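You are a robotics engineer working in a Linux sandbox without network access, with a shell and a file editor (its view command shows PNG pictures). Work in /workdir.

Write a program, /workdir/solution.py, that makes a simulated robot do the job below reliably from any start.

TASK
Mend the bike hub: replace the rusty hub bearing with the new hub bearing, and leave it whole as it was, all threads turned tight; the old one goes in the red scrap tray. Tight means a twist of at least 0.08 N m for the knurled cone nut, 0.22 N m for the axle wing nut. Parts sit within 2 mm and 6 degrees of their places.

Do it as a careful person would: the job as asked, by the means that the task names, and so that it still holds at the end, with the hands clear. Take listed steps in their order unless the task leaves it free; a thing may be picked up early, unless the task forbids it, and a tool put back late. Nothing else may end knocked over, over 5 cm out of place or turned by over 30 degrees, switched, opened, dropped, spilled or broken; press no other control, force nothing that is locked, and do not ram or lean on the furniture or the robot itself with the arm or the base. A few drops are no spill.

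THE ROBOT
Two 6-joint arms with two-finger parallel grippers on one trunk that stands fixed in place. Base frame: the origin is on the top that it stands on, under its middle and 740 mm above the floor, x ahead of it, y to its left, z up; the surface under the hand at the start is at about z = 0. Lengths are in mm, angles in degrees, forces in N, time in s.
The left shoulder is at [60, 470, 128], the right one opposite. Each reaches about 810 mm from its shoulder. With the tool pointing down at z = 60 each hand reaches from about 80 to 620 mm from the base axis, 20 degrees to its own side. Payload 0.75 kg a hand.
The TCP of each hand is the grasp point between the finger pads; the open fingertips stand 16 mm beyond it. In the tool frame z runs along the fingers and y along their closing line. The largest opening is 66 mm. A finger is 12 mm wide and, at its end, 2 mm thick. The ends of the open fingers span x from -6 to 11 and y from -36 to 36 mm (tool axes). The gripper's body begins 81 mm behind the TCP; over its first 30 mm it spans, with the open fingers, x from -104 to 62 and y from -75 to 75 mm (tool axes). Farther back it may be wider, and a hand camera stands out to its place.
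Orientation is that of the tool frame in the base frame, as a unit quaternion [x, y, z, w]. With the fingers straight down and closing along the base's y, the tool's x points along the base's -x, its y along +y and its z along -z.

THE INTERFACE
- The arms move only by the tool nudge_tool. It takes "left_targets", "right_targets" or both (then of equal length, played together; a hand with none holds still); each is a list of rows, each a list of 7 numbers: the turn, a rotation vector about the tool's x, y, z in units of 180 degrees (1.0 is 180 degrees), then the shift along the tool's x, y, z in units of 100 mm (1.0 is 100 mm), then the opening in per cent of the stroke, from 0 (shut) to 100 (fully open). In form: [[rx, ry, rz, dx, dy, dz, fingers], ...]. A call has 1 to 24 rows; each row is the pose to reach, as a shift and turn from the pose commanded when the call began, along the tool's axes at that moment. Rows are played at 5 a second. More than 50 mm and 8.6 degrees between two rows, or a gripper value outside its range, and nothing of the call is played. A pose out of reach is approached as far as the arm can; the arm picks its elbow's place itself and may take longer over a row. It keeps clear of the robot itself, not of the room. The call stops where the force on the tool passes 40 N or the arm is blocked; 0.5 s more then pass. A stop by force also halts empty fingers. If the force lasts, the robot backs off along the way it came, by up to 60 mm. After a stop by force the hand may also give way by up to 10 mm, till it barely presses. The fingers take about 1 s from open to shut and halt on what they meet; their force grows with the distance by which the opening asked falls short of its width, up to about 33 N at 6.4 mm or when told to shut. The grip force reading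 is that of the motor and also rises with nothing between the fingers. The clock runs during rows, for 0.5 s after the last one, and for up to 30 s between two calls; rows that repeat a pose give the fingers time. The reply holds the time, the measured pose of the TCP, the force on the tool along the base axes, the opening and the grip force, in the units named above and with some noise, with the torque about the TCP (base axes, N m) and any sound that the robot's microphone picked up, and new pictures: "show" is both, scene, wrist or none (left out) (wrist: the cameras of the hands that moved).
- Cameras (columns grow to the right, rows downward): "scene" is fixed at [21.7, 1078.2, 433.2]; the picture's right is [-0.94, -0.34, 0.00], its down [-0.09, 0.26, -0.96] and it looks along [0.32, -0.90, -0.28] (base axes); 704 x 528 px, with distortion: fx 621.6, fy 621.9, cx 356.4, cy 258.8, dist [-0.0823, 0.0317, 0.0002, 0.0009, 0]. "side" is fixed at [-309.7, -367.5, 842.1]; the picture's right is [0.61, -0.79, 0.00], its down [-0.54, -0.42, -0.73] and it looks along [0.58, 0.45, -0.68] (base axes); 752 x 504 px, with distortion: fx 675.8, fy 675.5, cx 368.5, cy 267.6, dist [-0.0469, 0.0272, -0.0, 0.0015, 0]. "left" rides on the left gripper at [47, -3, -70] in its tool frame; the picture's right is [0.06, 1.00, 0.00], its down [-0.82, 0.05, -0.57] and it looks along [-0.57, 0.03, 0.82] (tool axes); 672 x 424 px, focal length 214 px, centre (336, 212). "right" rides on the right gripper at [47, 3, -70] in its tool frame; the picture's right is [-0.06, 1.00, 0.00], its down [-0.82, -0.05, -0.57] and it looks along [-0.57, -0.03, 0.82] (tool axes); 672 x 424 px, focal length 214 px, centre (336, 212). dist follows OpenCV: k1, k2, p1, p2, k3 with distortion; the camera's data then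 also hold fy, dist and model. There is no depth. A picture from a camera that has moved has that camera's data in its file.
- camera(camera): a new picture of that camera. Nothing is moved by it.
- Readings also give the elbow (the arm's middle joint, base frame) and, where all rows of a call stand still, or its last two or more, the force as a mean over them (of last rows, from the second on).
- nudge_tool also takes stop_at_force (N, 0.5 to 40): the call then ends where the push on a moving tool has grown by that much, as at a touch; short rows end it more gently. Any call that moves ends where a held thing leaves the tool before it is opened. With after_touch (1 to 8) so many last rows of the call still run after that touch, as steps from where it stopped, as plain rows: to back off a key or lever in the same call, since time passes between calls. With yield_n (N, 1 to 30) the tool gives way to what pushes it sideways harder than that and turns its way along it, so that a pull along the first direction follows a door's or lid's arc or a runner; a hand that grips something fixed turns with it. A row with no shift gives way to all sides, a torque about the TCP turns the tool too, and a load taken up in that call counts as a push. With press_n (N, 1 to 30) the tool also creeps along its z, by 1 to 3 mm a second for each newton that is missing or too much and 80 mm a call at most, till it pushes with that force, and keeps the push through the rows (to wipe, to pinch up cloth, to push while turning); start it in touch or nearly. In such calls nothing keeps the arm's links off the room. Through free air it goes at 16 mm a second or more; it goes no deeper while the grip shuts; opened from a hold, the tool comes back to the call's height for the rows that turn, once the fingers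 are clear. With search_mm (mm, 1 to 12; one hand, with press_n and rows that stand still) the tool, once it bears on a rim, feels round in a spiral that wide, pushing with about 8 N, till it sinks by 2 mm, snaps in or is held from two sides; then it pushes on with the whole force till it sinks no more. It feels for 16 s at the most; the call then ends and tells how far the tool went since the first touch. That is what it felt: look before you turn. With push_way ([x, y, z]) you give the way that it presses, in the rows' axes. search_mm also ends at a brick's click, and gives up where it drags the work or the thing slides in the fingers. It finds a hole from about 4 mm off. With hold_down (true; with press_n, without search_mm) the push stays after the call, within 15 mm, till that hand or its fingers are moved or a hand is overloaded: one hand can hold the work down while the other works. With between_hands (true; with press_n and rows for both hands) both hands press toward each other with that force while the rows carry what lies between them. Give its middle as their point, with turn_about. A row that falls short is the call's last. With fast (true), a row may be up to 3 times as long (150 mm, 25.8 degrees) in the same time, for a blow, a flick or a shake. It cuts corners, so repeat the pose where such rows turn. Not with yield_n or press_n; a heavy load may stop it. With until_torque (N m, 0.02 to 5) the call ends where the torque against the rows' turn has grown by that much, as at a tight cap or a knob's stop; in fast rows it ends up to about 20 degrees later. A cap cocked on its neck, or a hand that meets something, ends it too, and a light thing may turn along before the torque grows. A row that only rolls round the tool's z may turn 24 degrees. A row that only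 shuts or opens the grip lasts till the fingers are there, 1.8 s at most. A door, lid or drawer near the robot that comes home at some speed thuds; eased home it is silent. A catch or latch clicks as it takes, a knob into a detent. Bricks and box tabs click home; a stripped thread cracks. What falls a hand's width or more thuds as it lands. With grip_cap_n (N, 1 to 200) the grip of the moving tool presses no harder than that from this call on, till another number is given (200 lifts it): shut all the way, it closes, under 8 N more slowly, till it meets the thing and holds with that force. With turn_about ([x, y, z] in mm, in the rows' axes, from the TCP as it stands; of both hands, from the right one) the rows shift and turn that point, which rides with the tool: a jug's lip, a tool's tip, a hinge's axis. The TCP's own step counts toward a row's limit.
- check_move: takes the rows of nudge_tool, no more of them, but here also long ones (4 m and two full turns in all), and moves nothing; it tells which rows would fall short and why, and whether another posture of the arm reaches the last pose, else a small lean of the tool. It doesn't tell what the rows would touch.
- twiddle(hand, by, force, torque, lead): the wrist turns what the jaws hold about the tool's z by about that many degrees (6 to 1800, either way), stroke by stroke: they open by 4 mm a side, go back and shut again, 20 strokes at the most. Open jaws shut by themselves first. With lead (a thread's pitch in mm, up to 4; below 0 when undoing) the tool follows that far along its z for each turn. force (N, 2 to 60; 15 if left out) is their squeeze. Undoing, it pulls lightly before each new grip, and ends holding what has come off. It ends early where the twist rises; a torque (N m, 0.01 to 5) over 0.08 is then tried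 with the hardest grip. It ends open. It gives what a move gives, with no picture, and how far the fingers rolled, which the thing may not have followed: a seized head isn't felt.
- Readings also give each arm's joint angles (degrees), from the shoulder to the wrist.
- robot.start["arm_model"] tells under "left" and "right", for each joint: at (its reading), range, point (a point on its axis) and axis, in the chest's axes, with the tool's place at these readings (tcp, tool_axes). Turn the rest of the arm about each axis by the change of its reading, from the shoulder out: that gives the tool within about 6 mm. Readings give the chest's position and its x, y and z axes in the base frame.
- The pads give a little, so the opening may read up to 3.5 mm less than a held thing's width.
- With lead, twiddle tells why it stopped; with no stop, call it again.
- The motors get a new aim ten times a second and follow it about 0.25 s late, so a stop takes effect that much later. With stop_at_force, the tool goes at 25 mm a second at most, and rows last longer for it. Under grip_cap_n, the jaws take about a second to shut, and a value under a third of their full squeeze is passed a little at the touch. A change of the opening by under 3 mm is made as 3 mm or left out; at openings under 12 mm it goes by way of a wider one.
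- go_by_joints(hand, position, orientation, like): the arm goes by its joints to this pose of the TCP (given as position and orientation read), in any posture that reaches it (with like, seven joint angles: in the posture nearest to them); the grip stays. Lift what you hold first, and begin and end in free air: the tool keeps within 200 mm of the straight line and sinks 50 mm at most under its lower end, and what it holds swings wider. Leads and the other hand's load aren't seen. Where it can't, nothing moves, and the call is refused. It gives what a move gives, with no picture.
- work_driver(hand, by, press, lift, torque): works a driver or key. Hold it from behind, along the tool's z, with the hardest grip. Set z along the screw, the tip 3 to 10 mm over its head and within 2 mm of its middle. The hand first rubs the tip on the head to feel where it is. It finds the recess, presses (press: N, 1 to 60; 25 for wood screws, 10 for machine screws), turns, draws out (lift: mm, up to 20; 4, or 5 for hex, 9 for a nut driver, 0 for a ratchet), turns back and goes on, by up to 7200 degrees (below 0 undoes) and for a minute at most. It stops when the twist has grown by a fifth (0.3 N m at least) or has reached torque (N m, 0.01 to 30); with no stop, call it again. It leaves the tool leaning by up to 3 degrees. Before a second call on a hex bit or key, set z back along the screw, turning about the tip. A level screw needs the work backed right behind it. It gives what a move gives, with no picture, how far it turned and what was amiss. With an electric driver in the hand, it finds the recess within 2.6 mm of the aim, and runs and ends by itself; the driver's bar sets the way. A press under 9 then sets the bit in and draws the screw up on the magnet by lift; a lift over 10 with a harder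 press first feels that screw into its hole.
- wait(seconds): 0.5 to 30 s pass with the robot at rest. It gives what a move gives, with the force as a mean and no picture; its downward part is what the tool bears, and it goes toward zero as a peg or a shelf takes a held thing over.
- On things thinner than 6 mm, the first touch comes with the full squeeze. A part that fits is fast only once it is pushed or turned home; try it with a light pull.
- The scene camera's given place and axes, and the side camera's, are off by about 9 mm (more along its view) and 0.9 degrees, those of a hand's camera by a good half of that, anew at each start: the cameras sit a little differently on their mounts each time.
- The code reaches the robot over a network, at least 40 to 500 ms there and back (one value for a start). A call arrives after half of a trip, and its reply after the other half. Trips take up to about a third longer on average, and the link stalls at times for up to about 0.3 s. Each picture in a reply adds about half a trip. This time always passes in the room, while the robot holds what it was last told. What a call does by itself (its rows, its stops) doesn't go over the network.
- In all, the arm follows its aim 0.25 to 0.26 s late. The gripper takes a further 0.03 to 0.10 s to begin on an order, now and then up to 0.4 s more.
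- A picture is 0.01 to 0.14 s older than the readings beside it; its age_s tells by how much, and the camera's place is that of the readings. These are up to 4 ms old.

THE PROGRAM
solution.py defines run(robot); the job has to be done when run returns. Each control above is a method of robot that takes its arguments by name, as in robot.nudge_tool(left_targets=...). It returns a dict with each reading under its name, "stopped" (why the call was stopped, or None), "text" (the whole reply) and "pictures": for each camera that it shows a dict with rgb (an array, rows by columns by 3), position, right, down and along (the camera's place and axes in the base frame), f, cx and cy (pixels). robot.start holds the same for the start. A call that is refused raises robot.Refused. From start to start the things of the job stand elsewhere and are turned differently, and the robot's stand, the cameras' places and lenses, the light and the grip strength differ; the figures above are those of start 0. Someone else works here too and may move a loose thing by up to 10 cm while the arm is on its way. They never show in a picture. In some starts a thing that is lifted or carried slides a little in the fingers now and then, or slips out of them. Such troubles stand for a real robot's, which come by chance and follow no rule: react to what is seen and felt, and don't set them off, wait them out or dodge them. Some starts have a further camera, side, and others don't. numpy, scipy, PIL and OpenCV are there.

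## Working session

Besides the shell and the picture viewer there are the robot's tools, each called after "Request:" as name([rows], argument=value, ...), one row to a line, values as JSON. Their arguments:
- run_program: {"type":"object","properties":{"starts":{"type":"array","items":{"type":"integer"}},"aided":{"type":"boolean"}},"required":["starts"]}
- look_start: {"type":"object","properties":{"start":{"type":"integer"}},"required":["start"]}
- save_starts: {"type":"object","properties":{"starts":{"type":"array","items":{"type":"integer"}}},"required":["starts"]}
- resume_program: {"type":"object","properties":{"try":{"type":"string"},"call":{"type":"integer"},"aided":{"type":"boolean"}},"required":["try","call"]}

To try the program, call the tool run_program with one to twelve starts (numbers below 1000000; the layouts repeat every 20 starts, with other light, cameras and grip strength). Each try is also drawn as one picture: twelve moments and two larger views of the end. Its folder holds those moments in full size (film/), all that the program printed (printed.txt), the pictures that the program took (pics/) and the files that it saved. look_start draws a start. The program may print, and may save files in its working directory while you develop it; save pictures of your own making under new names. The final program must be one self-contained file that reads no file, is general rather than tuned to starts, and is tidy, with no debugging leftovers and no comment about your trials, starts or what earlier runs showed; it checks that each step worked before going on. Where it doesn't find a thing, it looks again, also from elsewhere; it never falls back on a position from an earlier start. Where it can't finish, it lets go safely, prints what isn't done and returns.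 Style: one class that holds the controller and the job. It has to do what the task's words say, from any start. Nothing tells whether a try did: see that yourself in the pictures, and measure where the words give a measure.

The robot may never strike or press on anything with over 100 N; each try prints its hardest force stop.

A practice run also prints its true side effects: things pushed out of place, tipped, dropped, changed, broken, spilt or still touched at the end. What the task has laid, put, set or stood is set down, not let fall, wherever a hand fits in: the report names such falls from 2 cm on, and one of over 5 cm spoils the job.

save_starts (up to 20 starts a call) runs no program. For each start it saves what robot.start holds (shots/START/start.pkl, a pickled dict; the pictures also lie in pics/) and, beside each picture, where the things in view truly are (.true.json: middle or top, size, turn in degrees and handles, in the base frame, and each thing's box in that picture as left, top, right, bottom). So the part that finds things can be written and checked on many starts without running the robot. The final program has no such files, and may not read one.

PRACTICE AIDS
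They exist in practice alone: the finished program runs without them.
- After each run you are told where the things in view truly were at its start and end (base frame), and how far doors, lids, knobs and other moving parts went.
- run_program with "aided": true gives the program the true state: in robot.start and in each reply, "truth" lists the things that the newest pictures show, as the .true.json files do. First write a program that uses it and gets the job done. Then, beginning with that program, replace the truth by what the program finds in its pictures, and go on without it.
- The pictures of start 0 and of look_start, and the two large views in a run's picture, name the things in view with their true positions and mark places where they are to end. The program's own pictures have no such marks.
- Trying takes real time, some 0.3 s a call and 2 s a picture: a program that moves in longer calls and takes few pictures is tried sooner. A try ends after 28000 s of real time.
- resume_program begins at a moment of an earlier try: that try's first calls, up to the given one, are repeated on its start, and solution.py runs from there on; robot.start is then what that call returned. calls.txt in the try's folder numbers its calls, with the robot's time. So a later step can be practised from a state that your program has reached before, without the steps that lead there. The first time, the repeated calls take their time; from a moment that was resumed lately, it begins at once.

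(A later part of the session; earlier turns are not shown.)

Request:
run_program(starts=[0], aided=true)

```text
start 0: the program ran to its end; ended at 57 s after 31 calls; force stops 0; side effects: bh wing is still touched; picture: runs/004_start0/film.png
truly, at the start (base frame, mm): new hub bearing middle [209.0, 139.0, 5.0], turned 115.0 degrees; flanged hub shell middle [260.0, 100.0, 93.0], turned -90.0 degrees; three-lug sprocket middle [260.0, 100.0, 123.0], turned -90.0 degrees; axle spacer middle [260.0, 100.0, 150.0], turned -90.0 degrees; knurled cone nut middle [260.0, 100.0, 137.0], turned -90.0 degrees; axle wing nut middle [260.0, 100.0, 166.0], turned -90.0 degrees; scrap top [255.0, -190.0, 4.0], turned -90.0 degrees; red scrap tray middle [255.0, -190.0, 13.0], turned -90.0 degrees; bike hub leaflet middle [572.0, 400.0, 133.0], turned -104.0 degrees
truly, at the end (base frame, mm): new hub bearing middle [209.0, 139.0, 5.0], turned 115.0 degrees; flanged hub shell middle [260.0, 100.0, 93.0], turned -90.0 degrees; three-lug sprocket middle [260.0, 100.0, 123.0], turned -90.0 degrees; axle spacer middle [260.0, 100.0, 150.0], turned -90.0 degrees; knurled cone nut middle [260.0, 100.0, 137.0], turned -90.0 degrees; axle wing nut middle [260.0, 100.0, 166.0], turned -90.0 degrees; scrap top [255.0, -190.0, 4.0], turned -90.0 degrees; red scrap tray middle [255.0, -190.0, 13.0], turned -90.0 degrees; bike hub leaflet middle [572.0, 400.0, 133.0], turned -104.0 degrees
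True (array([ 0.51, -0.46, -0.36,  0.12, -0.04, -0.34]), np.float64(0.99), 100)
True (array([ 1.  , -5.62,  0.09, -2.33, -0.59,  0.24]), np.float64(0.8859649122807017), 342)
miss [ 0.18  0.38  0.33 -0.16 -0.33  0.37] [-0.42 -0.83 -4.51]
True (array([-0.11,  1.05, -0.22,  0.01, -0.07,  0.13]), np.float64(0.9076923076923077), 325)
miss [ 0.17  0.15  0.01 -0.53  0.13  0.44] [ 0.32  0.41 -1.16]
True (array([ 0.61, -0.27,  1.04, -0.24, -0.  ,  0.25]), np.float64(0.9069069069069069), 333)
miss [-0.08  0.16  0.05 -0.08  0.23  0.1 ] [ 0.12  0.99 -1.49]
True (array([ 1.15, -0.71,  0.4 , -0.26, -0.15,  0.31]), np.float64(0.8425925925925926), 324)
miss [ 0.03  0.11  0.07 -0.29  0.38 -0.05] [ 0.07  1.61 -1.19]
True (array([-0.2 ,  0.51,  0.36,  0.08, -0.1 ,  0.01]), np.float64(0.9151515151515152), 330)
miss [ 0.35  0.1   0.44 -0.51  0.19  0.6 ] [-1.04  1.46 -2.47]
True (array([-0.71, -0.  , -0.56,  0.04, -0.1 ,  0.07]), np.float64(0.8759894459102903), 379)
miss [ 0.1  -0.21  0.42 -0.29  0.2   0.04] [-0.89  2.29 -0.7 ]
True (array([ 0.05,  0.02, -0.19, -0.09,  0.06,  0.03]), np.float64(0.8926380368098159), 326)
miss [ 0.   -0.16  0.19 -0.08 -0.04  0.16] [-0.14  0.79  0.2 ]
True (array([-0.  , -0.3 ,  0.22, -0.01,  0.  , -0.01]), np.float64(0.911042944785276), 326)
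[  0.24  -0.25  -0.    -1.03   2.41  -0.11   0.     0.02  -0.01   0.19   0.4   -0.    -2.84  -6.67   3.54   0.09  -0.43   0.34   0.    -0.     0.04   0.04   0.23  -0.   253.41  99.78   0.05  -0.08   0.16  -0.12   0.01
  -0.01   0.  ] [1.15 0.62 1.08 0.18 0.34 0.29 0.01 0.07 0.26 0.45 0.53 0.01 0.23 0.15 0.18 0.09 0.12 0.09 0.1  0.1  2.28 0.24 0.21 0.01 7.52 4.37 1.17 0.36 0.37 0.47 0.1  0.1  0.12]
MARK calibrated 17 t 33.0
True 1 [ 0.4   0.19 -0.04] [ 0.    0.05 -0.06  0.06  0.01 -0.01]
True (array([-0.23, -0.2 , -0.05,  0.  , -0.01, -0.02]), np.float64(0.9235668789808917), 314)
True 6 [-0.24 -0.19 -0.49] [-0.06 -0.56 -0.09  0.26 -0.15 -0.11]
True (array([ 0.21,  0.38, -0.05,  0.06, -0.02,  0.03]), np.float64(0.9124579124579124), 297)
MARK around wing 29 t 53.6
True (array([ 0.05, -0.07,  0.05, -0.01, -0.01, -0.  ]), np.float64(0.9206349206349206), 252)
MARK gripped wing 31 t 57.0
```

```bash
cd /workdir; ls; ls runs dev; cat solution.py; cat dev/core.py
```

```text
dev
pics
runs
shots
show.py
solution.py
start0
tmp
tools.py
dev:
__pycache__
arm.py
ba.py
core.py
ctl.py
harness.py
model0.py
shapes.py
vis.py

runs:
002_start0
003_start0
004_start0
import sys; sys.path.insert(0,'/workdir/dev')
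from ctl import *; from harness import *
def run(robot):
    c=mixin(Ctl)(robot)
    try:
        c.stack=['old','shell','sprocket','cone','spacer','wing']; c.things={k:{} for k in c.stack}
        c.state[HUB]=[260,100,0]
        hub=np.array([260,100,0.])
        c.go(pose(hub+[0,0,260],hand_turn(-60)))
        v=c.look(); print(c.see_fingers(v,True),c.debug); print(c.see_hub(v,(10,6,3,2),25),c.debug)
        for yaw,tilt,back,z in [(-60,0,0,215),(-60,25,55,210),(-120,20,50,220),(-150,0,0,215),(0,20,50,215),(30,0,0,215),(-60,0,0,215)]:
            T=pose(c.hub_frame()[:3,3]+spin(yaw)@[-back,0,z],hand_turn(yaw,tilt)); c.go(T); print('miss',c.joints-c.aim,c.tool[:3,3]-T[:3,3])
            v=c.look(); print(c.see_hub(v,(10,6,3,2)),c.debug)
        print(c.state, np.sqrt(np.diag(c.cover)))
        c.mark('calibrated')
        T=pose(c.hub_frame()[:3,3]+[0,0,200],hand_turn(-90)); c.go(T); n=c.robot.n; print(c.settle(T),c.robot.n-n,c.tool[:3,3]-T[:3,3],c.bias)
        v=c.look(); print(c.see_hub(v),c.debug)
        c.fingers(40)
        T=pose(c.hub_frame()[:3,3]+[0,0,174.5],hand_turn(-90)); c.go(T,pace=5); n=c.robot.n; print(c.settle(T),c.robot.n-n,c.tool[:3,3]-T[:3,3],c.bias)
        v=c.look(); print(c.see_hub(v),c.debug)
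        c.mark('around wing')
        c.fingers(0,6); v=c.look(); print(c.see_hub(v),c.debug)
        c.mark('gripped wing')
    finally: c.dump()
import cv2
import numpy as np
from scipy.spatial.transform import Rotation

# ---------------------------------------------------------------- rigid motions

UP = np.array([0.0, 0.0, 1.0])
FINGERS_DOWN = np.diag([-1.0, 1.0, -1.0])


def rot(vector):
    return cv2.Rodrigues(np.asarray(vector, float))[0]


def rotvec(matrix):
    return Rotation.from_matrix(matrix[:3, :3]).as_rotvec()


def pose(place=(0, 0, 0), turn=None):
    frame = np.eye(4)
    frame[:3, 3] = place
    if turn is not None:
        frame[:3, :3] = turn
    return frame


def inverse(frame):
    return pose(-frame[:3, :3].T @ frame[:3, 3], frame[:3, :3].T)


def apply(frame, points):
    return np.asarray(points, float) @ frame[:3, :3].T + frame[:3, 3]


def nudge(step):
    """A small motion: a shift in mm and a turn in degrees."""
    return pose(step[:3], rot(np.radians(step[3:6])))


def step_of(frame):
    return np.r_[frame[:3, 3], np.degrees(rotvec(frame))]


def spin(degrees):
    return rot(UP * np.radians(degrees))


def hand_turn(heading, tilt=0.0):
    """Fingers down, then swung by `tilt` toward `heading`; the camera looks along `heading`."""
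    return spin(heading) @ rot([0, -np.radians(tilt), 0]) @ FINGERS_DOWN


def heading_of(frame):
    return np.degrees(np.arctan2(-frame[0, 1], frame[1, 1]))


def wrap(angle, period=360.0):
    return (angle + period / 2) % period - period / 2


def unit(vectors):
    return vectors / (np.linalg.norm(vectors, axis=-1, keepdims=True) + 1e-12)


# ---------------------------------------------------------------- shapes

def ring(radius, count=48, centre=(0, 0)):
    angle = np.arange(count) * 2 * np.pi / count
    return np.c_[np.cos(angle), np.sin(angle)] * radius + centre


def oblong(half_x, half_y, centre=(0, 0)):
    return np.array([[1, 1], [-1, 1], [-1, -1], [1, -1]]) * [half_x, half_y] + np.array(centre, float)


def toothed(count, root, tip, root_share, tip_share):
    share = np.tile([-root_share, -tip_share, tip_share, root_share], count)
    angle = (np.repeat(np.arange(count), 4) + share) * 2 * np.pi / count
    return np.c_[np.cos(angle), np.sin(angle)] * np.tile([root, tip, tip, root], count)[:, None]


def along_outline(outline, pieces, phase):
    side = np.roll(outline, -1, 0) - outline
    share = (np.arange(pieces) + phase) / pieces
    return (outline[:, None] + side[:, None] * share[:, None]).reshape(-1, 2), np.repeat(side, pieces, 0)


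def solid(outline, low, high, edges="", pieces=1, taper=1.0, bore=0.0):
    """An upright prism or cone. `edges` names those that show: t top, f far top, b near bottom,
    s sides, h bore."""
    centre = outline.mean(0)
    dense = along_outline(outline, max(1, 256 // len(outline)), 0)[0] - centre
    order = np.argsort(np.arctan2(dense[:, 1], dense[:, 0]))
    return dict(outline=outline, low=low, high=high, edges=edges, pieces=pieces, taper=taper, bore=bore,
                centre=centre, angle=np.arctan2(dense[order, 1], dense[order, 0]), reach=np.hypot(*dense[order].T))


def solid_edges(body, eye):
    """Points on the edges of a solid, their directions and whether they face the eye."""
    found = []
    centre, low, high = body["centre"], body["low"], body["high"]
    radius = body["reach"].max()
    slope = radius * (body["taper"] - 1) / (high - low)
    for kind in body["edges"]:
        if kind == "s":
            away = eye[:2] - centre
            half = np.arccos(np.clip((radius + slope * (eye[2] - low)) / (np.hypot(*away) + 1e-9), -1, 1))
            height = low + (high - low) * (np.arange(body["pieces"] * 4) + 0.5) / (body["pieces"] * 4)
            for angle in np.arctan2(away[1], away[0]) + np.array([half, -half]):
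                out = np.array([np.cos(angle), np.sin(angle)])
                points = np.c_[centre + (radius + slope * (height - low))[:, None] * out, height]
                found.append((points, np.tile(np.r_[out * slope, 1], (len(height), 1)), np.full(len(height), half > 0.2)))
            continue
        height = low if kind == "b" else high
        outline = centre + (body["outline"] - centre) * (1 if kind == "b" else body["taper"])
        if kind == "h":
            outline = ring(body["bore"], 32)
        points, sides = along_outline(outline, body["pieces"] if len(outline) not in (32, 48) else 1, 0.5)
        facing = ((eye[:2] - points) * unit(sides[:, ::-1] * [1, -1])).sum(1) > slope * (eye[2] - height)
        shown = {"b": facing, "f": ~facing}.get(kind, np.ones(len(points), bool))
        found.append((np.c_[points, np.full(len(points), height)], np.c_[sides, np.zeros(len(points))], shown))
    return found


def hidden(shape, points, eye, grow=-0.35):
    """Which points the shape hides from the eye; all in the shape's frame."""
    blocked = np.zeros(len(points), bool)
    for body in shape:
        low, high = body["low"], body["high"]
        height = np.linspace(low + 0.05, high - 0.05, int((high - low) / 2) + 2)
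        share = (height - points[:, 2:]) / (eye[2] - points[:, 2:] + 1e-9)
        cut = points[:, None, :2] + share[..., None] * (eye[:2] - points[:, None, :2]) - body["centre"]
        radius = np.hypot(cut[..., 0], cut[..., 1])
        reach = np.interp(np.arctan2(cut[..., 1], cut[..., 0]), body["angle"], body["reach"])
        reach = reach * (1 + (body["taper"] - 1) * (height - low) / (high - low))
        walled = (radius > body["bore"] - grow) | (body["bore"] == 0)
        blocked |= ((share > 0) & (share < 1) & (radius < reach + grow) & walled).any(1)
    return blocked


def shape_edges(shape, eye):
    found = [edge for body in shape for edge in solid_edges(body, eye)]
    points, sides, shown = (np.concatenate(column) for column in zip(*found))
    return points, unit(sides), shown & ~hidden(shape, points, eye)


def finger_edges(gap):
    """The straight outlines of both fingertips in the tool frame."""
    lines = [((8.0, 1.34, 16), (13.5, 13.95, -12), 20), ((7.5, 0, 16), (-1.9, -0.1, 16), 10),
             ((-1.9, -0.1, 16), (-14.9, 3.5, -20), 20)]
    points, sides = [], []
    for side in (-1, 1):
        for start, end, count in lines:
            way = np.subtract(end, start)
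            points.append((start + way * np.linspace(0.12, 0.88, count)[:, None] + [0, gap / 2, 0]) * [1, side, 1])
            sides.append(np.tile(way * [1, side, 1], (count, 1)))
    return np.vstack(points), unit(np.vstack(sides))


# ---------------------------------------------------------------- pictures

def project(view, points):
    """Pixels of points given in the camera's frame."""
    return points[..., :2] / np.maximum(points[..., 2:], 1e-3) * view["f"] + view["centre"]


def edge_colours(rgb):
    """Log colours with hue stressed over brightness, so that shadows count little."""
    log = np.log(rgb.astype(np.float32) + 12)
    grey = log.mean(2, keepdims=True)
    return cv2.GaussianBlur((log - grey) * 2.0 + grey * 0.6, (0, 0), 0.6)


def edge_profiles(view, pixels, normals, span, step=0.5):
    """The strength of colour change across each point, for offsets along its normal."""
    offsets = np.arange(-span - step, span + step * 1.5, step)
    colours = 0
    for aside in (-0.8, 0, 0.8):
        at = pixels[:, None] + normals[:, None] * offsets[:, None] + aside * normals[:, None, ::-1] * [-1, 1]
        at = at.astype(np.float32)
        colours += cv2.remap(view["edges"], at[..., 0], at[..., 1], cv2.INTER_CUBIC, borderMode=cv2.BORDER_REPLICATE) / 3
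    return offsets[1:-1], np.linalg.norm(colours[:, 2:] - colours[:, :-2], axis=2) / (2 * step)


def edge_pixels(view, frame, points, sides):
    pixels = project(view, apply(frame, points))
    return pixels, unit((project(view, apply(frame, points + sides * 0.1)) - pixels)[:, ::-1] * [1, -1])


def fit_edges(view, outline, placed, cover, spans):
    """Moves a model onto the edges in a picture.

    `placed(x)` is the model's frame in the camera's for parameters x of prior covariance `cover`;
    `outline(frame)` gives its visible edge points and their directions.
    Returns x, the information gained on x, the share of points that lie on an edge, and their number.
    """
    size = len(cover)
    x, prior, gained = np.zeros(size), np.linalg.inv(cover), np.zeros((size, size))
    for span in spans:
        points, sides = outline(placed(x))
        if len(points) < 12:
            return x, gained * 0, 0.0, 0
        pixels, normals = edge_pixels(view, placed(x), points, sides)
        slopes = np.stack([((project(view, apply(placed(x + d), points)) - pixels) * normals).sum(1) * 1e3
                           for d in np.eye(size) * 1e-3], 1)
        offsets, strength = edge_profiles(view, pixels, normals, span)
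        appeal = (strength ** 3 / (strength ** 2 + 0.15 ** 2) / (strength.max(1, keepdims=True) + 1e-6)) ** 2
        move = np.zeros(size)
        for width in np.geomspace(span * 0.6, max(span * 0.2, 0.6), 8):
            weight = appeal * np.exp(-0.5 * ((offsets - (slopes @ move)[:, None]) / width) ** 2)
            total = weight.sum(1) + 1e-9
            trust = total / (total + 0.5) / (width * 1.5) ** 2
            gained = slopes.T @ (slopes * trust[:, None])
            move = np.linalg.solve(gained + prior, slopes.T @ (trust * (weight @ offsets) / total) - prior @ x)
        x = x + move
    points, sides = outline(placed(x))
    if len(points) < 12:
        return x, gained * 0, 0.0, 0
    pixels, normals = edge_pixels(view, placed(x), points, sides)
    offsets, strength = edge_profiles(view, pixels, normals, 2.5)
    matched = (np.abs(offsets[strength.argmax(1)]) <= 1) & (strength.max(1) > 0.05)
    view["drawn"].append((pixels, matched))
    return x, gained, matched.mean(), len(points)


def best_shift(view, frame, points, sides, shifts):
    """Of the shifts of the model in the camera's frame, the one that puts it best on the edges."""
    normals = edge_pixels(view, frame, points, sides)[1]
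    at = project(view, apply(frame, points) + shifts[:, None]).astype(np.float32)
    soft = cv2.GaussianBlur(view["edges"], (0, 0), 1.0)
    across = sum(cv2.remap(cv2.Sobel(soft, -1, 1 - k, k) / 8, at[..., 0], at[..., 1], cv2.INTER_LINEAR) * normals[:, k, None]
                 for k in (0, 1))
    score = np.minimum(np.linalg.norm(across, axis=2), 0.15).mean(1)
    return shifts[score.argmax()]


def lattice(*ranges):
    return np.stack(np.meshgrid(*ranges), -1).reshape(-1, len(ranges))
```

```bash
cd /workdir; cat dev/shapes.py; cat dev/ctl.py; cat dev/harness.py; cat show.py tools.py
```

```text
from core import *
STAND = [solid(oblong(35, 54.8), 0, 8, "fb", 20), solid(oblong(19.8, 27.3), 8, 33.3)]
STAND += [solid(ring(6.3, 6, (x, y)), 8, 12.8, "t", 2) for x in (-23, 23) for y in (-43, 43)]
STAND += [solid(ring(9.5), 33.3, 55), solid(ring(4), 55, 165)]
SHAPES = dict(
 shell=[solid(ring(18),0,6), solid(ring(27.5), 6, 9, "fb"), solid(ring(14), 9, 53), solid(ring(27.5), 53, 56), solid(ring(18),56,72)],
 sprocket=[solid(toothed(16, 29.4, 34.75, .35, .06), 0, 2.7, "fb", 2), solid(ring(21.5), 2.7, 12)],
 cone=[solid(ring(19.8), 0, 1.5, "fb"), solid(ring(15), 1.5, 15)],
 spacer=[solid(ring(10.6), 0, 12, "bs")],
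 wing=[solid(ring(8.7), 0, 10.1, "th", taper=0.915, bore=4), solid(oblong(2.3, 8, (0, 15)), 5, 19), solid(oblong(2.3, 8, (0, -15)), 5, 19)],
 old=[solid(ring(14.3),0,9,'t')], new=[solid(ring(14.3),0,9,'t')])
SEAT=dict(old=55,new=55,shell=57,sprocket=117,cone=129,spacer=144,wing=156)
from core import *
from shapes import *
JOINTS = [0, 1, 3, 4, 5, 6]
OFFSET, SAG, MOUNT, BASE, HUB, LOCAL = slice(0, 6), slice(6, 12), slice(12, 18), slice(18, 24), slice(24, 27), slice(27, 33)
LOCAL_SPREAD = np.array([0.8, 0.8, 0.8, 0.15, 0.15, 0.15])
SPREAD = np.r_[[1.5] * 6, 0.01, 0.3, 0.4, 1, 1, 0.01, 7, 7, 7, 0.6, 0.6, 0.6, 0.1, 0.1, 4, 0.3, 0.3, 0.01, 20, 20, 3, LOCAL_SPREAD]
FRICTION = np.array([0.12, 0.55, 0.35, 0.18, 0.2, 0.12])

class Ctl:
    def __init__(self, robot):
        self.robot = robot
        self.reply = robot.start
        model = robot.start["arm_model"]["left"]
        chest = np.array(robot.start["chest position"])
        self.home = np.array(model["at"])[JOINTS]
        self.limits = np.array(model["range"])[JOINTS]
        self.pivots = np.array(model["point"])[JOINTS] + chest
        self.axes = unit(np.array(model["axis"])[JOINTS])
        self.home_tool = pose(model["tcp"] + chest, Rotation.from_matrix(np.transpose(model["tool_axes"])).as_matrix())
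        picture = robot.start["pictures"]["left"]
        axes = Rotation.from_matrix(np.transpose([picture[key] for key in ("right", "down", "along")])).as_matrix()
        self.mount = inverse(self.read_pose()) @ pose(picture["position"], axes)
        self.state, self.cover = np.zeros(len(SPREAD)), np.diag(SPREAD ** 2)
        self.joints = self.read_joints()
        self.filtered_at = self.joints
        self.command = self.read_pose()
        self.aim = self.joints.copy()
        self.bias = np.zeros(6)
        self.opening = 66.0
        self.things = {}
        self.stack = []
        self.held = None

    # arm model
    def chain(self, joints):
        turn, shift, pivots, axes = np.eye(3), np.zeros(3), [], []
        for pivot, axis, angle in zip(self.pivots, self.axes, np.radians(joints - self.home)):
            pivots.append(turn @ pivot + shift)
            axes.append(turn @ axis)
            local = rot(axes[-1] * angle)
            turn, shift = local @ turn, local @ (shift - pivots[-1]) + pivots[-1]
        return pose(shift, turn) @ self.home_tool, np.array(pivots), np.array(axes)

    def jacobian(self, joints):
        tool, pivots, axes = self.chain(joints)
        return np.vstack([np.radians(np.cross(axes, tool[:3, 3] - pivots).T), axes.T])

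    def weight_torques(self, joints):
        tool, pivots, axes = self.chain(joints)
        centres = np.array([(pivots[1] + pivots[2]) / 2, (pivots[2] + pivots[4]) / 2, apply(tool, (-8, 0, -120))])
        weights = np.array([0.8, 0.7, 0.9]) * 9.81e-3 * (np.arange(6)[:, None] <= [1, 2, 5])
        levers = np.cross(centres - pivots[:, None], -UP)
        return ((levers * axes[:, None]).sum(2) * weights).sum(1)

    def tool_at(self, joints, state=None):
        state = self.state if state is None else state
        tool = nudge(state[BASE]) @ self.chain(joints + state[OFFSET] + state[SAG] * self.weight_torques(joints))[0]
        return pose(tool[:3, 3] + state[LOCAL][:3], rot(np.radians(state[LOCAL][3:])) @ tool[:3, :3])

    def camera_at(self, joints, state=None):
        state = self.state if state is None else state
        return self.tool_at(joints, state) @ self.mount @ nudge(state[MOUNT])

    def hub_frame(self, state=None):
        x, y, turn = (self.state if state is None else state)[HUB]
        return pose((x, y, 0), spin(turn))

    def solve(self, target, joints):
        joints = np.array(joints, float)
        for _ in range(30):
            tool = self.tool_at(joints)
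            miss = np.r_[target[:3, 3] - tool[:3, 3], np.degrees(rotvec(target[:3, :3] @ tool[:3, :3].T))]
            if np.abs(miss).max() < 0.02:
                inside = (joints > self.limits[:, 0] + 3).all() and (joints < self.limits[:, 1] - 3).all()
                return joints if inside and joints[4] > 12 and joints[2] > 10 else None
            change = np.linalg.lstsq(self.jacobian(joints), miss, rcond=None)[0]
            joints += change * min(1, 20 / np.abs(change).max())
        return None

    # readings
    def read_pose(self):
        return pose(self.reply["left_position"], Rotation.from_quat(self.reply["left_orientation"]).as_matrix())

    def read_joints(self):
        joints = np.array(self.reply["left_joint angles"])[JOINTS]
        slopes = self.jacobian(joints)[:3]
        miss = self.reply["left_position"] - self.chain(joints)[0][:3, 3]
        return joints + slopes.T @ np.linalg.solve(slopes @ slopes.T + 6 * np.eye(3), miss)

    @property
    def tool(self):
        return self.tool_at(self.joints)

    @property
    def gap(self):
        return self.reply["left_finger_gap"]

    def take(self, reply):
        self.reply = reply
        self.joints = self.read_joints()
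        return reply

    # motion
    def play(self, commands, openings=None, **options):
        openings = [self.opening] * len(commands) if openings is None else openings
        rows = []
        for command, opening in zip(commands, openings):
            step = step_of(inverse(self.command) @ command)
            rows.append([*(step[3:] / 180), *(step[:3] / 100), opening / 66 * 100])
        self.take(self.robot.nudge_tool(left_targets=rows, **options))
        self.command, self.opening = commands[-1], openings[-1]
        if self.reply["stopped"] or "short" in self.reply["text"]:
            self.resync()
        return self.reply

    def resync(self):
        self.command, self.aim = self.read_pose(), self.joints.copy()

    def plan(self, target, start, pace=30.0, turn_pace=7.0):
        first = self.tool_at(start)
        way, turn = target[:3, 3] - first[:3, 3], rotvec(target[:3, :3] @ first[:3, :3].T)
        count = int(max(np.linalg.norm(way) / pace, np.degrees(np.linalg.norm(turn)) / turn_pace)) + 1
        path = [start]
        for share in np.arange(1, count + 1) / count:
            path.append(self.solve(pose(first[:3, 3] + way * share, rot(turn * share) @ first[:3, :3]), path[-1]))
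            if path[-1] is None:
                return None
        return path[1:]

    def follow(self, path, **options):
        commands, before = [], self.joints
        for joints in path:
            commands.append(self.chain(joints + self.bias + FRICTION * np.clip((joints - before) / 0.05, -1, 1))[0])
            before = joints
        commands += [commands[-1], self.chain(path[-1] + self.bias)[0]]
        for first in range(0, len(commands), 18):
            self.aim = path[min(first + 17, len(path) - 1)]
            if self.play(commands[first:first + 18], **options)["stopped"]:
                return False
        return True

    def go(self, target, pace=30.0, **options):
        path = self.plan(target, self.aim, pace)
        if path is None:
            raise RuntimeError("out of reach")
        return self.follow(path, **options)

    def settle(self, target, within=0.6, tries=8):
        for _ in range(tries):
            self.aim = self.solve(target, self.aim)
            miss = self.aim - self.joints
            if np.linalg.norm(self.tool[:3, 3] - target[:3, 3]) < within and np.abs(miss).max() < 0.3:
                return True
            self.bias += 0.5 * np.clip(miss, -0.3, 0.3)
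            push = np.clip(miss / 0.15, -1, 1) * FRICTION * 0.8
            self.play([self.chain(self.aim + self.bias + push)[0]] * 4 + [self.chain(self.aim + self.bias)[0]])
        return False

    def fingers(self, opening, rows=3, **options):
        return self.play([self.command] * rows, [opening] * rows, **options)

    # vision
    def look(self):
        reply = self.play([self.command], show="wrist")
        picture = reply["pictures"]["left"]
        view = dict(rgb=picture["rgb"], edges=edge_colours(picture["rgb"]), f=picture["f"], drawn=[],
                    centre=np.array([picture["cx"], picture["cy"]]) - 0.5, joints=self.joints, gap=self.gap)
        kept = np.exp(-np.abs((self.joints - self.filtered_at) / [20, 20, 20, 20, 20, 90]).sum())
        fade = np.ones(len(SPREAD))
        fade[LOCAL] = kept
        self.state, self.cover = self.state * fade, self.cover * np.outer(fade, fade)
        self.cover[LOCAL, LOCAL] += np.diag(LOCAL_SPREAD ** 2) * (1.05 - kept ** 2)
        self.filtered_at = self.joints
        return view

    def finger_mask(self, view):
        mask = np.zeros(view["rgb"].shape[:2], np.uint8)
        corners = np.array([(8, 1.3, 16), (7.5, 0, 16), (-1.9, 0, 16), (-27, 7, -55), (-27, 40, -55), (19, 27, -40), (17, 5, -40)])
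        for side in (-1, 1):
            points = apply(inverse(self.mount @ nudge(self.state[MOUNT])), (corners + [0, view["gap"] / 2, 0]) * [1, side, 1])
            cv2.fillConvexPoly(mask, cv2.convexHull(np.clip(project(view, points), -5e3, 5e3).astype(np.int32)), 1)
        mask[[0, -1]] = mask[:, [0, -1]] = 1
        return cv2.dilate(mask, np.ones((7, 7), np.uint8)) > 0

    def visible(self, view, shape, frame, screens=()):
        """Edge points of a shape at `frame` (camera's frame) that neither the fingers nor the screens hide."""
        points, sides, shown = shape_edges(shape, inverse(frame)[:3, 3])
        seen = apply(frame, points)
        for screen, screen_frame in screens:
            back = inverse(screen_frame)
            shown &= ~hidden(screen, apply(back, seen), back[:3, 3], 1.0)
        if "mask" not in view:
            view["mask"] = self.finger_mask(view)
        column, row = np.clip(project(view, seen), 0, np.array(view["mask"].shape[::-1]) - 1).astype(int).T
        shown &= ~view["mask"][row, column] & (seen[:, 2] > 10)
        return points[shown], sides[shown]

    def update(self, view, outline, placed, spans, least=0.55):
        """Refines the calibration from a model whose place in the camera's frame is placed(state)."""
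        frame = placed(self.state)
        slopes = np.stack([step_of(inverse(frame) @ placed(self.state + d)) * 1e3 for d in np.eye(len(SPREAD)) * 1e-3], 1)
        cover = slopes @ self.cover @ slopes.T
        x, gained, share, count = fit_edges(view, outline, lambda step: frame @ nudge(step), cover, spans)
        self.debug = (x, share, count)
        if share < least:
            return False
        gain = self.cover @ slopes.T @ np.linalg.inv(cover)
        self.state = self.state + gain @ x
        self.cover = self.cover - gain @ (cover - np.linalg.inv(gained + np.linalg.inv(cover))) @ gain.T
        return True

    def see_fingers(self, view, search=False):
        points, sides = finger_edges(view["gap"])
        if search:
            shifts = lattice(*[np.arange(-16, 16.1, 1)] * 2, np.arange(-18, 18.1, 1.5))
            self.state[MOUNT][:3] = -best_shift(view, inverse(self.mount), points, sides, shifts)
        return self.update(view, lambda frame: (points, sides), lambda state: inverse(self.mount @ nudge(state[MOUNT])), (5, 3, 2))

    def hub_shape(self):
        shape = list(STAND)
        for name in self.stack:
            turn = spin(self.things[name].get("turn", 0))[:2, :2]
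            for body in SHAPES[name]:
                shape.append(solid(body["outline"] @ turn.T, body["low"] + SEAT[name], body["high"] + SEAT[name],
                                   body["edges"] if name not in ("old", "new") or name == self.stack[-1] else "", body["pieces"], body["taper"], body["bore"]))
        return shape

    def see_hub(self, view, spans=(5, 3, 2), search=0):
        shape = self.hub_shape()
        screens = [(SHAPES[self.held], inverse(self.mount @ nudge(self.state[MOUNT])) @ self.grasp)] if self.held else []
        def placed(state):
            return inverse(self.camera_at(view["joints"], state)) @ self.hub_frame(state)
        def outline(frame):
            return self.visible(view, shape, frame, screens)
        if search:
            frame = placed(self.state)
            shifts = np.c_[lattice(*[np.arange(-search, search + .1, 1)] * 2), np.zeros((2 * search + 1) ** 2)]
            self.state[HUB][:2] += (self.hub_frame()[:3, :3] @ frame[:3, :3].T @ best_shift(view, frame, *outline(frame), shifts @ frame[:3, :3].T))[:2]
        return self.update(view, outline, placed, spans)
import os, pickle, time, cv2, numpy as np, traceback
np.set_printoptions(precision=2, suppress=True, linewidth=220)
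class Spy:
    """Counts and logs the calls."""
    def __init__(s, robot, n=0): s._r=robot; s.n=n; s.start=robot.start; s.Refused=robot.Refused; s.log=[]; s.f=open('trace.txt','w')
    def __getattr__(s,k):
        fn=getattr(s._r,k)
        def call(**kw):
            r=fn(**kw); s.n+=1
            s.log.append((s.n,k,kw,{a:b for a,b in r.items() if a!='pictures'}))
            if 'left_position' in r:
                extra=[l for l in r['text'].split('\n') if not l.startswith(('t:','left_','right_','chest','left joints','right joints','stops so'))]
                s.f.write(f"{s.n} {k} t={r['t']} {({a:(len(b) if 'targets' in a else b) for a,b in kw.items()})} p={r['left_position']} F={r['left_wrist_force']} M={r['left_moment']} gap={r['left_finger_gap']},{r['left_gripper_force']} q={r['left_joint angles']} {extra}\n"); s.f.flush()
            return r
        return call
def overlay(view,scale=3,box=(196,0,476,300)):
    x0,y0,x1,y1=box
    im=cv2.resize(np.ascontiguousarray(view['rgb'][y0:y1,x0:x1,::-1]),None,fx=scale,fy=scale,interpolation=cv2.INTER_CUBIC)
    for px,m in view['drawn']:
        for p,g in zip(px,m): cv2.circle(im,tuple(np.round(((p-[x0,y0]+.5)*scale-.5)*4).astype(int).tolist()),4,(0,255,255) if g else (255,0,255),-1,cv2.LINE_AA,2)
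    return im
def mixin(Base):
    class Dev(Base):
        def __init__(s,robot):
            s.views=[]
            if os.path.exists('/workdir/resume.txt') and robot.start['t']>0:
                d=pickle.load(open(open('/workdir/resume.txt').read().strip(),'rb')); n=d.pop('_n'); s.__dict__.update(d); s.robot=Spy(robot,n); s.resumed=True; print('resumed at',n,robot.start['t'],s.reply['t'])
            else:
                s.resumed=False; Base.__init__(s,Spy(robot))
        def look(s,*a,**k):
            v=Base.look(s,*a,**k); v['n']=s.robot.n; v['snap']=s.snapshot(); s.views.append(v); return v
        def snapshot(s):
            d={k:v for k,v in s.__dict__.items() if k not in ('robot','views','resumed')}; d['reply']={k:v for k,v in s.reply.items() if k not in('pictures',)}; d['_n']=s.robot.n
            return pickle.dumps(d)
        def mark(s,name):
            open(f'mark_{s.robot.n}.pkl','wb').write(s.snapshot()); print('MARK',name,s.robot.n,'t',s.reply['t'])
        def dump(s):
            pickle.dump([{k:v for k,v in w.items() if k in ('rgb','f','centre','joints','gap','drawn','n','snap')} for w in s.views],open('views.pkl','wb'))
            pickle.dump(s.robot.log,open('log.pkl','wb'))
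    return Dev
import sys,pickle,glob; sys.path.insert(0,'/workdir/dev')
from harness import *; from tools import sheet
run=sorted(glob.glob(f'runs/{sys.argv[1]}*'))[-1]; V=pickle.load(open(run+'/views.pkl','rb'))
print([v['n'] for v in V])
ns=[int(a) for a in sys.argv[2].split(',')] if len(sys.argv)>2 and sys.argv[2]!='all' else [v['n'] for v in V]
sc=float(sys.argv[3]) if len(sys.argv)>3 else 2
box=tuple(int(a) for a in sys.argv[4].split(',')) if len(sys.argv)>4 else (216,20,456,280)
V=[v for v in V if v['n'] in ns]
if len(sys.argv)>5:
    for v in V: v['drawn']=[]
sheet([overlay(v,sc,box) for v in V],'tmp/a.png',max(1,min(len(V),int(1950/((box[2]-box[0])*sc)))),labels=[v['n'] for v in V])
import cv2, numpy as np
def sheet(paths, out, cols=3, scale=1.0, labels=None):
    ims=[cv2.imread(p) if isinstance(p,str) else p for p in paths]
    ims=[cv2.resize(i,None,fx=scale,fy=scale,interpolation=cv2.INTER_CUBIC if scale>1 else cv2.INTER_AREA) for i in ims]
    h=max(i.shape[0] for i in ims); w=max(i.shape[1] for i in ims)
    rows=(len(ims)+cols-1)//cols
    S=np.zeros((rows*h,cols*w,3),np.uint8)
    for k,i in enumerate(ims):
        r,c=divmod(k,cols); S[r*h:r*h+i.shape[0],c*w:c*w+i.shape[1]]=i
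        if labels: cv2.putText(S,str(labels[k]),(c*w+4,r*h+16),0,0.5,(0,255,255),1,cv2.LINE_AA)
    cv2.imwrite(out,S)
def crop(p,box,scale,out=None):
    i=cv2.imread(p) if isinstance(p,str) else p
    i=i[max(0,box[1]):box[3],max(0,box[0]):box[2]]
    i=cv2.resize(i,None,fx=scale,fy=scale,interpolation=cv2.INTER_CUBIC)
    if out: cv2.imwrite(out,i)
    return i
def grid(rgb,box,s,step=20,gamma=1.0):
    im=crop(np.ascontiguousarray(rgb[:,:,::-1]),box,s)
    im=(255*(im/255.)**gamma).astype(np.uint8)
    for x in range((box[0]//step+1)*step,box[2],step): cv2.putText(im,str(x),(int((x-box[0]+.5)*s)-12,12),0,0.4,(0,255,255),1); cv2.line(im,(int((x-box[0]+.5)*s),14),(int((x-box[0]+.5)*s),22),(0,255,255))
    for y in range((box[1]//step+1)*step,box[3],step): cv2.putText(im,str(y),(0,int((y-box[1]+.5)*s)-2),0,0.4,(0,255,255),1); cv2.line(im,(0,int((y-box[1]+.5)*s)),(22,int((y-box[1]+.5)*s)),(0,255,255))
    return im
```

```bash
cd /workdir; ls runs/004_start0 start0/pics; cat runs/004_start0/printed.txt | head -60; python3 show.py 004 all 2
```

```text
runs/004_start0:
calls.txt
film
film.png
log.pkl
mark_17.pkl
mark_29.pkl
mark_31.pkl
pics
printed.txt
solution.py
trace.txt
views.pkl

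start0/pics:
000_left.json
000_left.png
000_right.json
000_right.png
000_scene.json
000_scene.png
000_side.json
000_side.png
True (array([ 0.51, -0.46, -0.36,  0.12, -0.04, -0.34]), np.float64(0.99), 100)
True (array([ 1.  , -5.62,  0.09, -2.33, -0.59,  0.24]), np.float64(0.8859649122807017), 342)
miss [ 0.18  0.38  0.33 -0.16 -0.33  0.37] [-0.42 -0.83 -4.51]
True (array([-0.11,  1.05, -0.22,  0.01, -0.07,  0.13]), np.float64(0.9076923076923077), 325)
miss [ 0.17  0.15  0.01 -0.53  0.13  0.44] [ 0.32  0.41 -1.16]
True (array([ 0.61, -0.27,  1.04, -0.24, -0.  ,  0.25]), np.float64(0.9069069069069069), 333)
miss [-0.08  0.16  0.05 -0.08  0.23  0.1 ] [ 0.12  0.99 -1.49]
True (array([ 1.15, -0.71,  0.4 , -0.26, -0.15,  0.31]), np.float64(0.8425925925925926), 324)
miss [ 0.03  0.11  0.07 -0.29  0.38 -0.05] [ 0.07  1.61 -1.19]
True (array([-0.2 ,  0.51,  0.36,  0.08, -0.1 ,  0.01]), np.float64(0.9151515151515152), 330)
miss [ 0.35  0.1   0.44 -0.51  0.19  0.6 ] [-1.04  1.46 -2.47]
True (array([-0.71, -0.  , -0.56,  0.04, -0.1 ,  0.07]), np.float64(0.8759894459102903), 379)
miss [ 0.1  -0.21  0.42 -0.29  0.2   0.04] [-0.89  2.29 -0.7 ]
True (array([ 0.05,  0.02, -0.19, -0.09,  0.06,  0.03]), np.float64(0.8926380368098159), 326)
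miss [ 0.   -0.16  0.19 -0.08 -0.04  0.16] [-0.14  0.79  0.2 ]
True (array([-0.  , -0.3 ,  0.22, -0.01,  0.  , -0.01]), np.float64(0.911042944785276), 326)
[  0.24  -0.25  -0.    -1.03   2.41  -0.11   0.     0.02  -0.01   0.19   0.4   -0.    -2.84  -6.67   3.54   0.09  -0.43   0.34   0.    -0.     0.04   0.04   0.23  -0.   253.41  99.78   0.05  -0.08   0.16  -0.12   0.01
  -0.01   0.  ] [1.15 0.62 1.08 0.18 0.34 0.29 0.01 0.07 0.26 0.45 0.53 0.01 0.23 0.15 0.18 0.09 0.12 0.09 0.1  0.1  2.28 0.24 0.21 0.01 7.52 4.37 1.17 0.36 0.37 0.47 0.1  0.1  0.12]
MARK calibrated 17 t 33.0
True 1 [ 0.4   0.19 -0.04] [ 0.    0.05 -0.06  0.06  0.01 -0.01]
True (array([-0.23, -0.2 , -0.05,  0.  , -0.01, -0.02]), np.float64(0.9235668789808917), 314)
True 6 [-0.24 -0.19 -0.49] [-0.06 -0.56 -0.09  0.26 -0.15 -0.11]
True (array([ 0.21,  0.38, -0.05,  0.06, -0.02,  0.03]), np.float64(0.9124579124579124), 297)
MARK around wing 29 t 53.6
True (array([ 0.05, -0.07,  0.05, -0.01, -0.01, -0.  ]), np.float64(0.9206349206349206), 252)
MARK gripped wing 31 t 57.0
[2, 4, 6, 8, 10, 13, 15, 17, 20, 29, 31]
```

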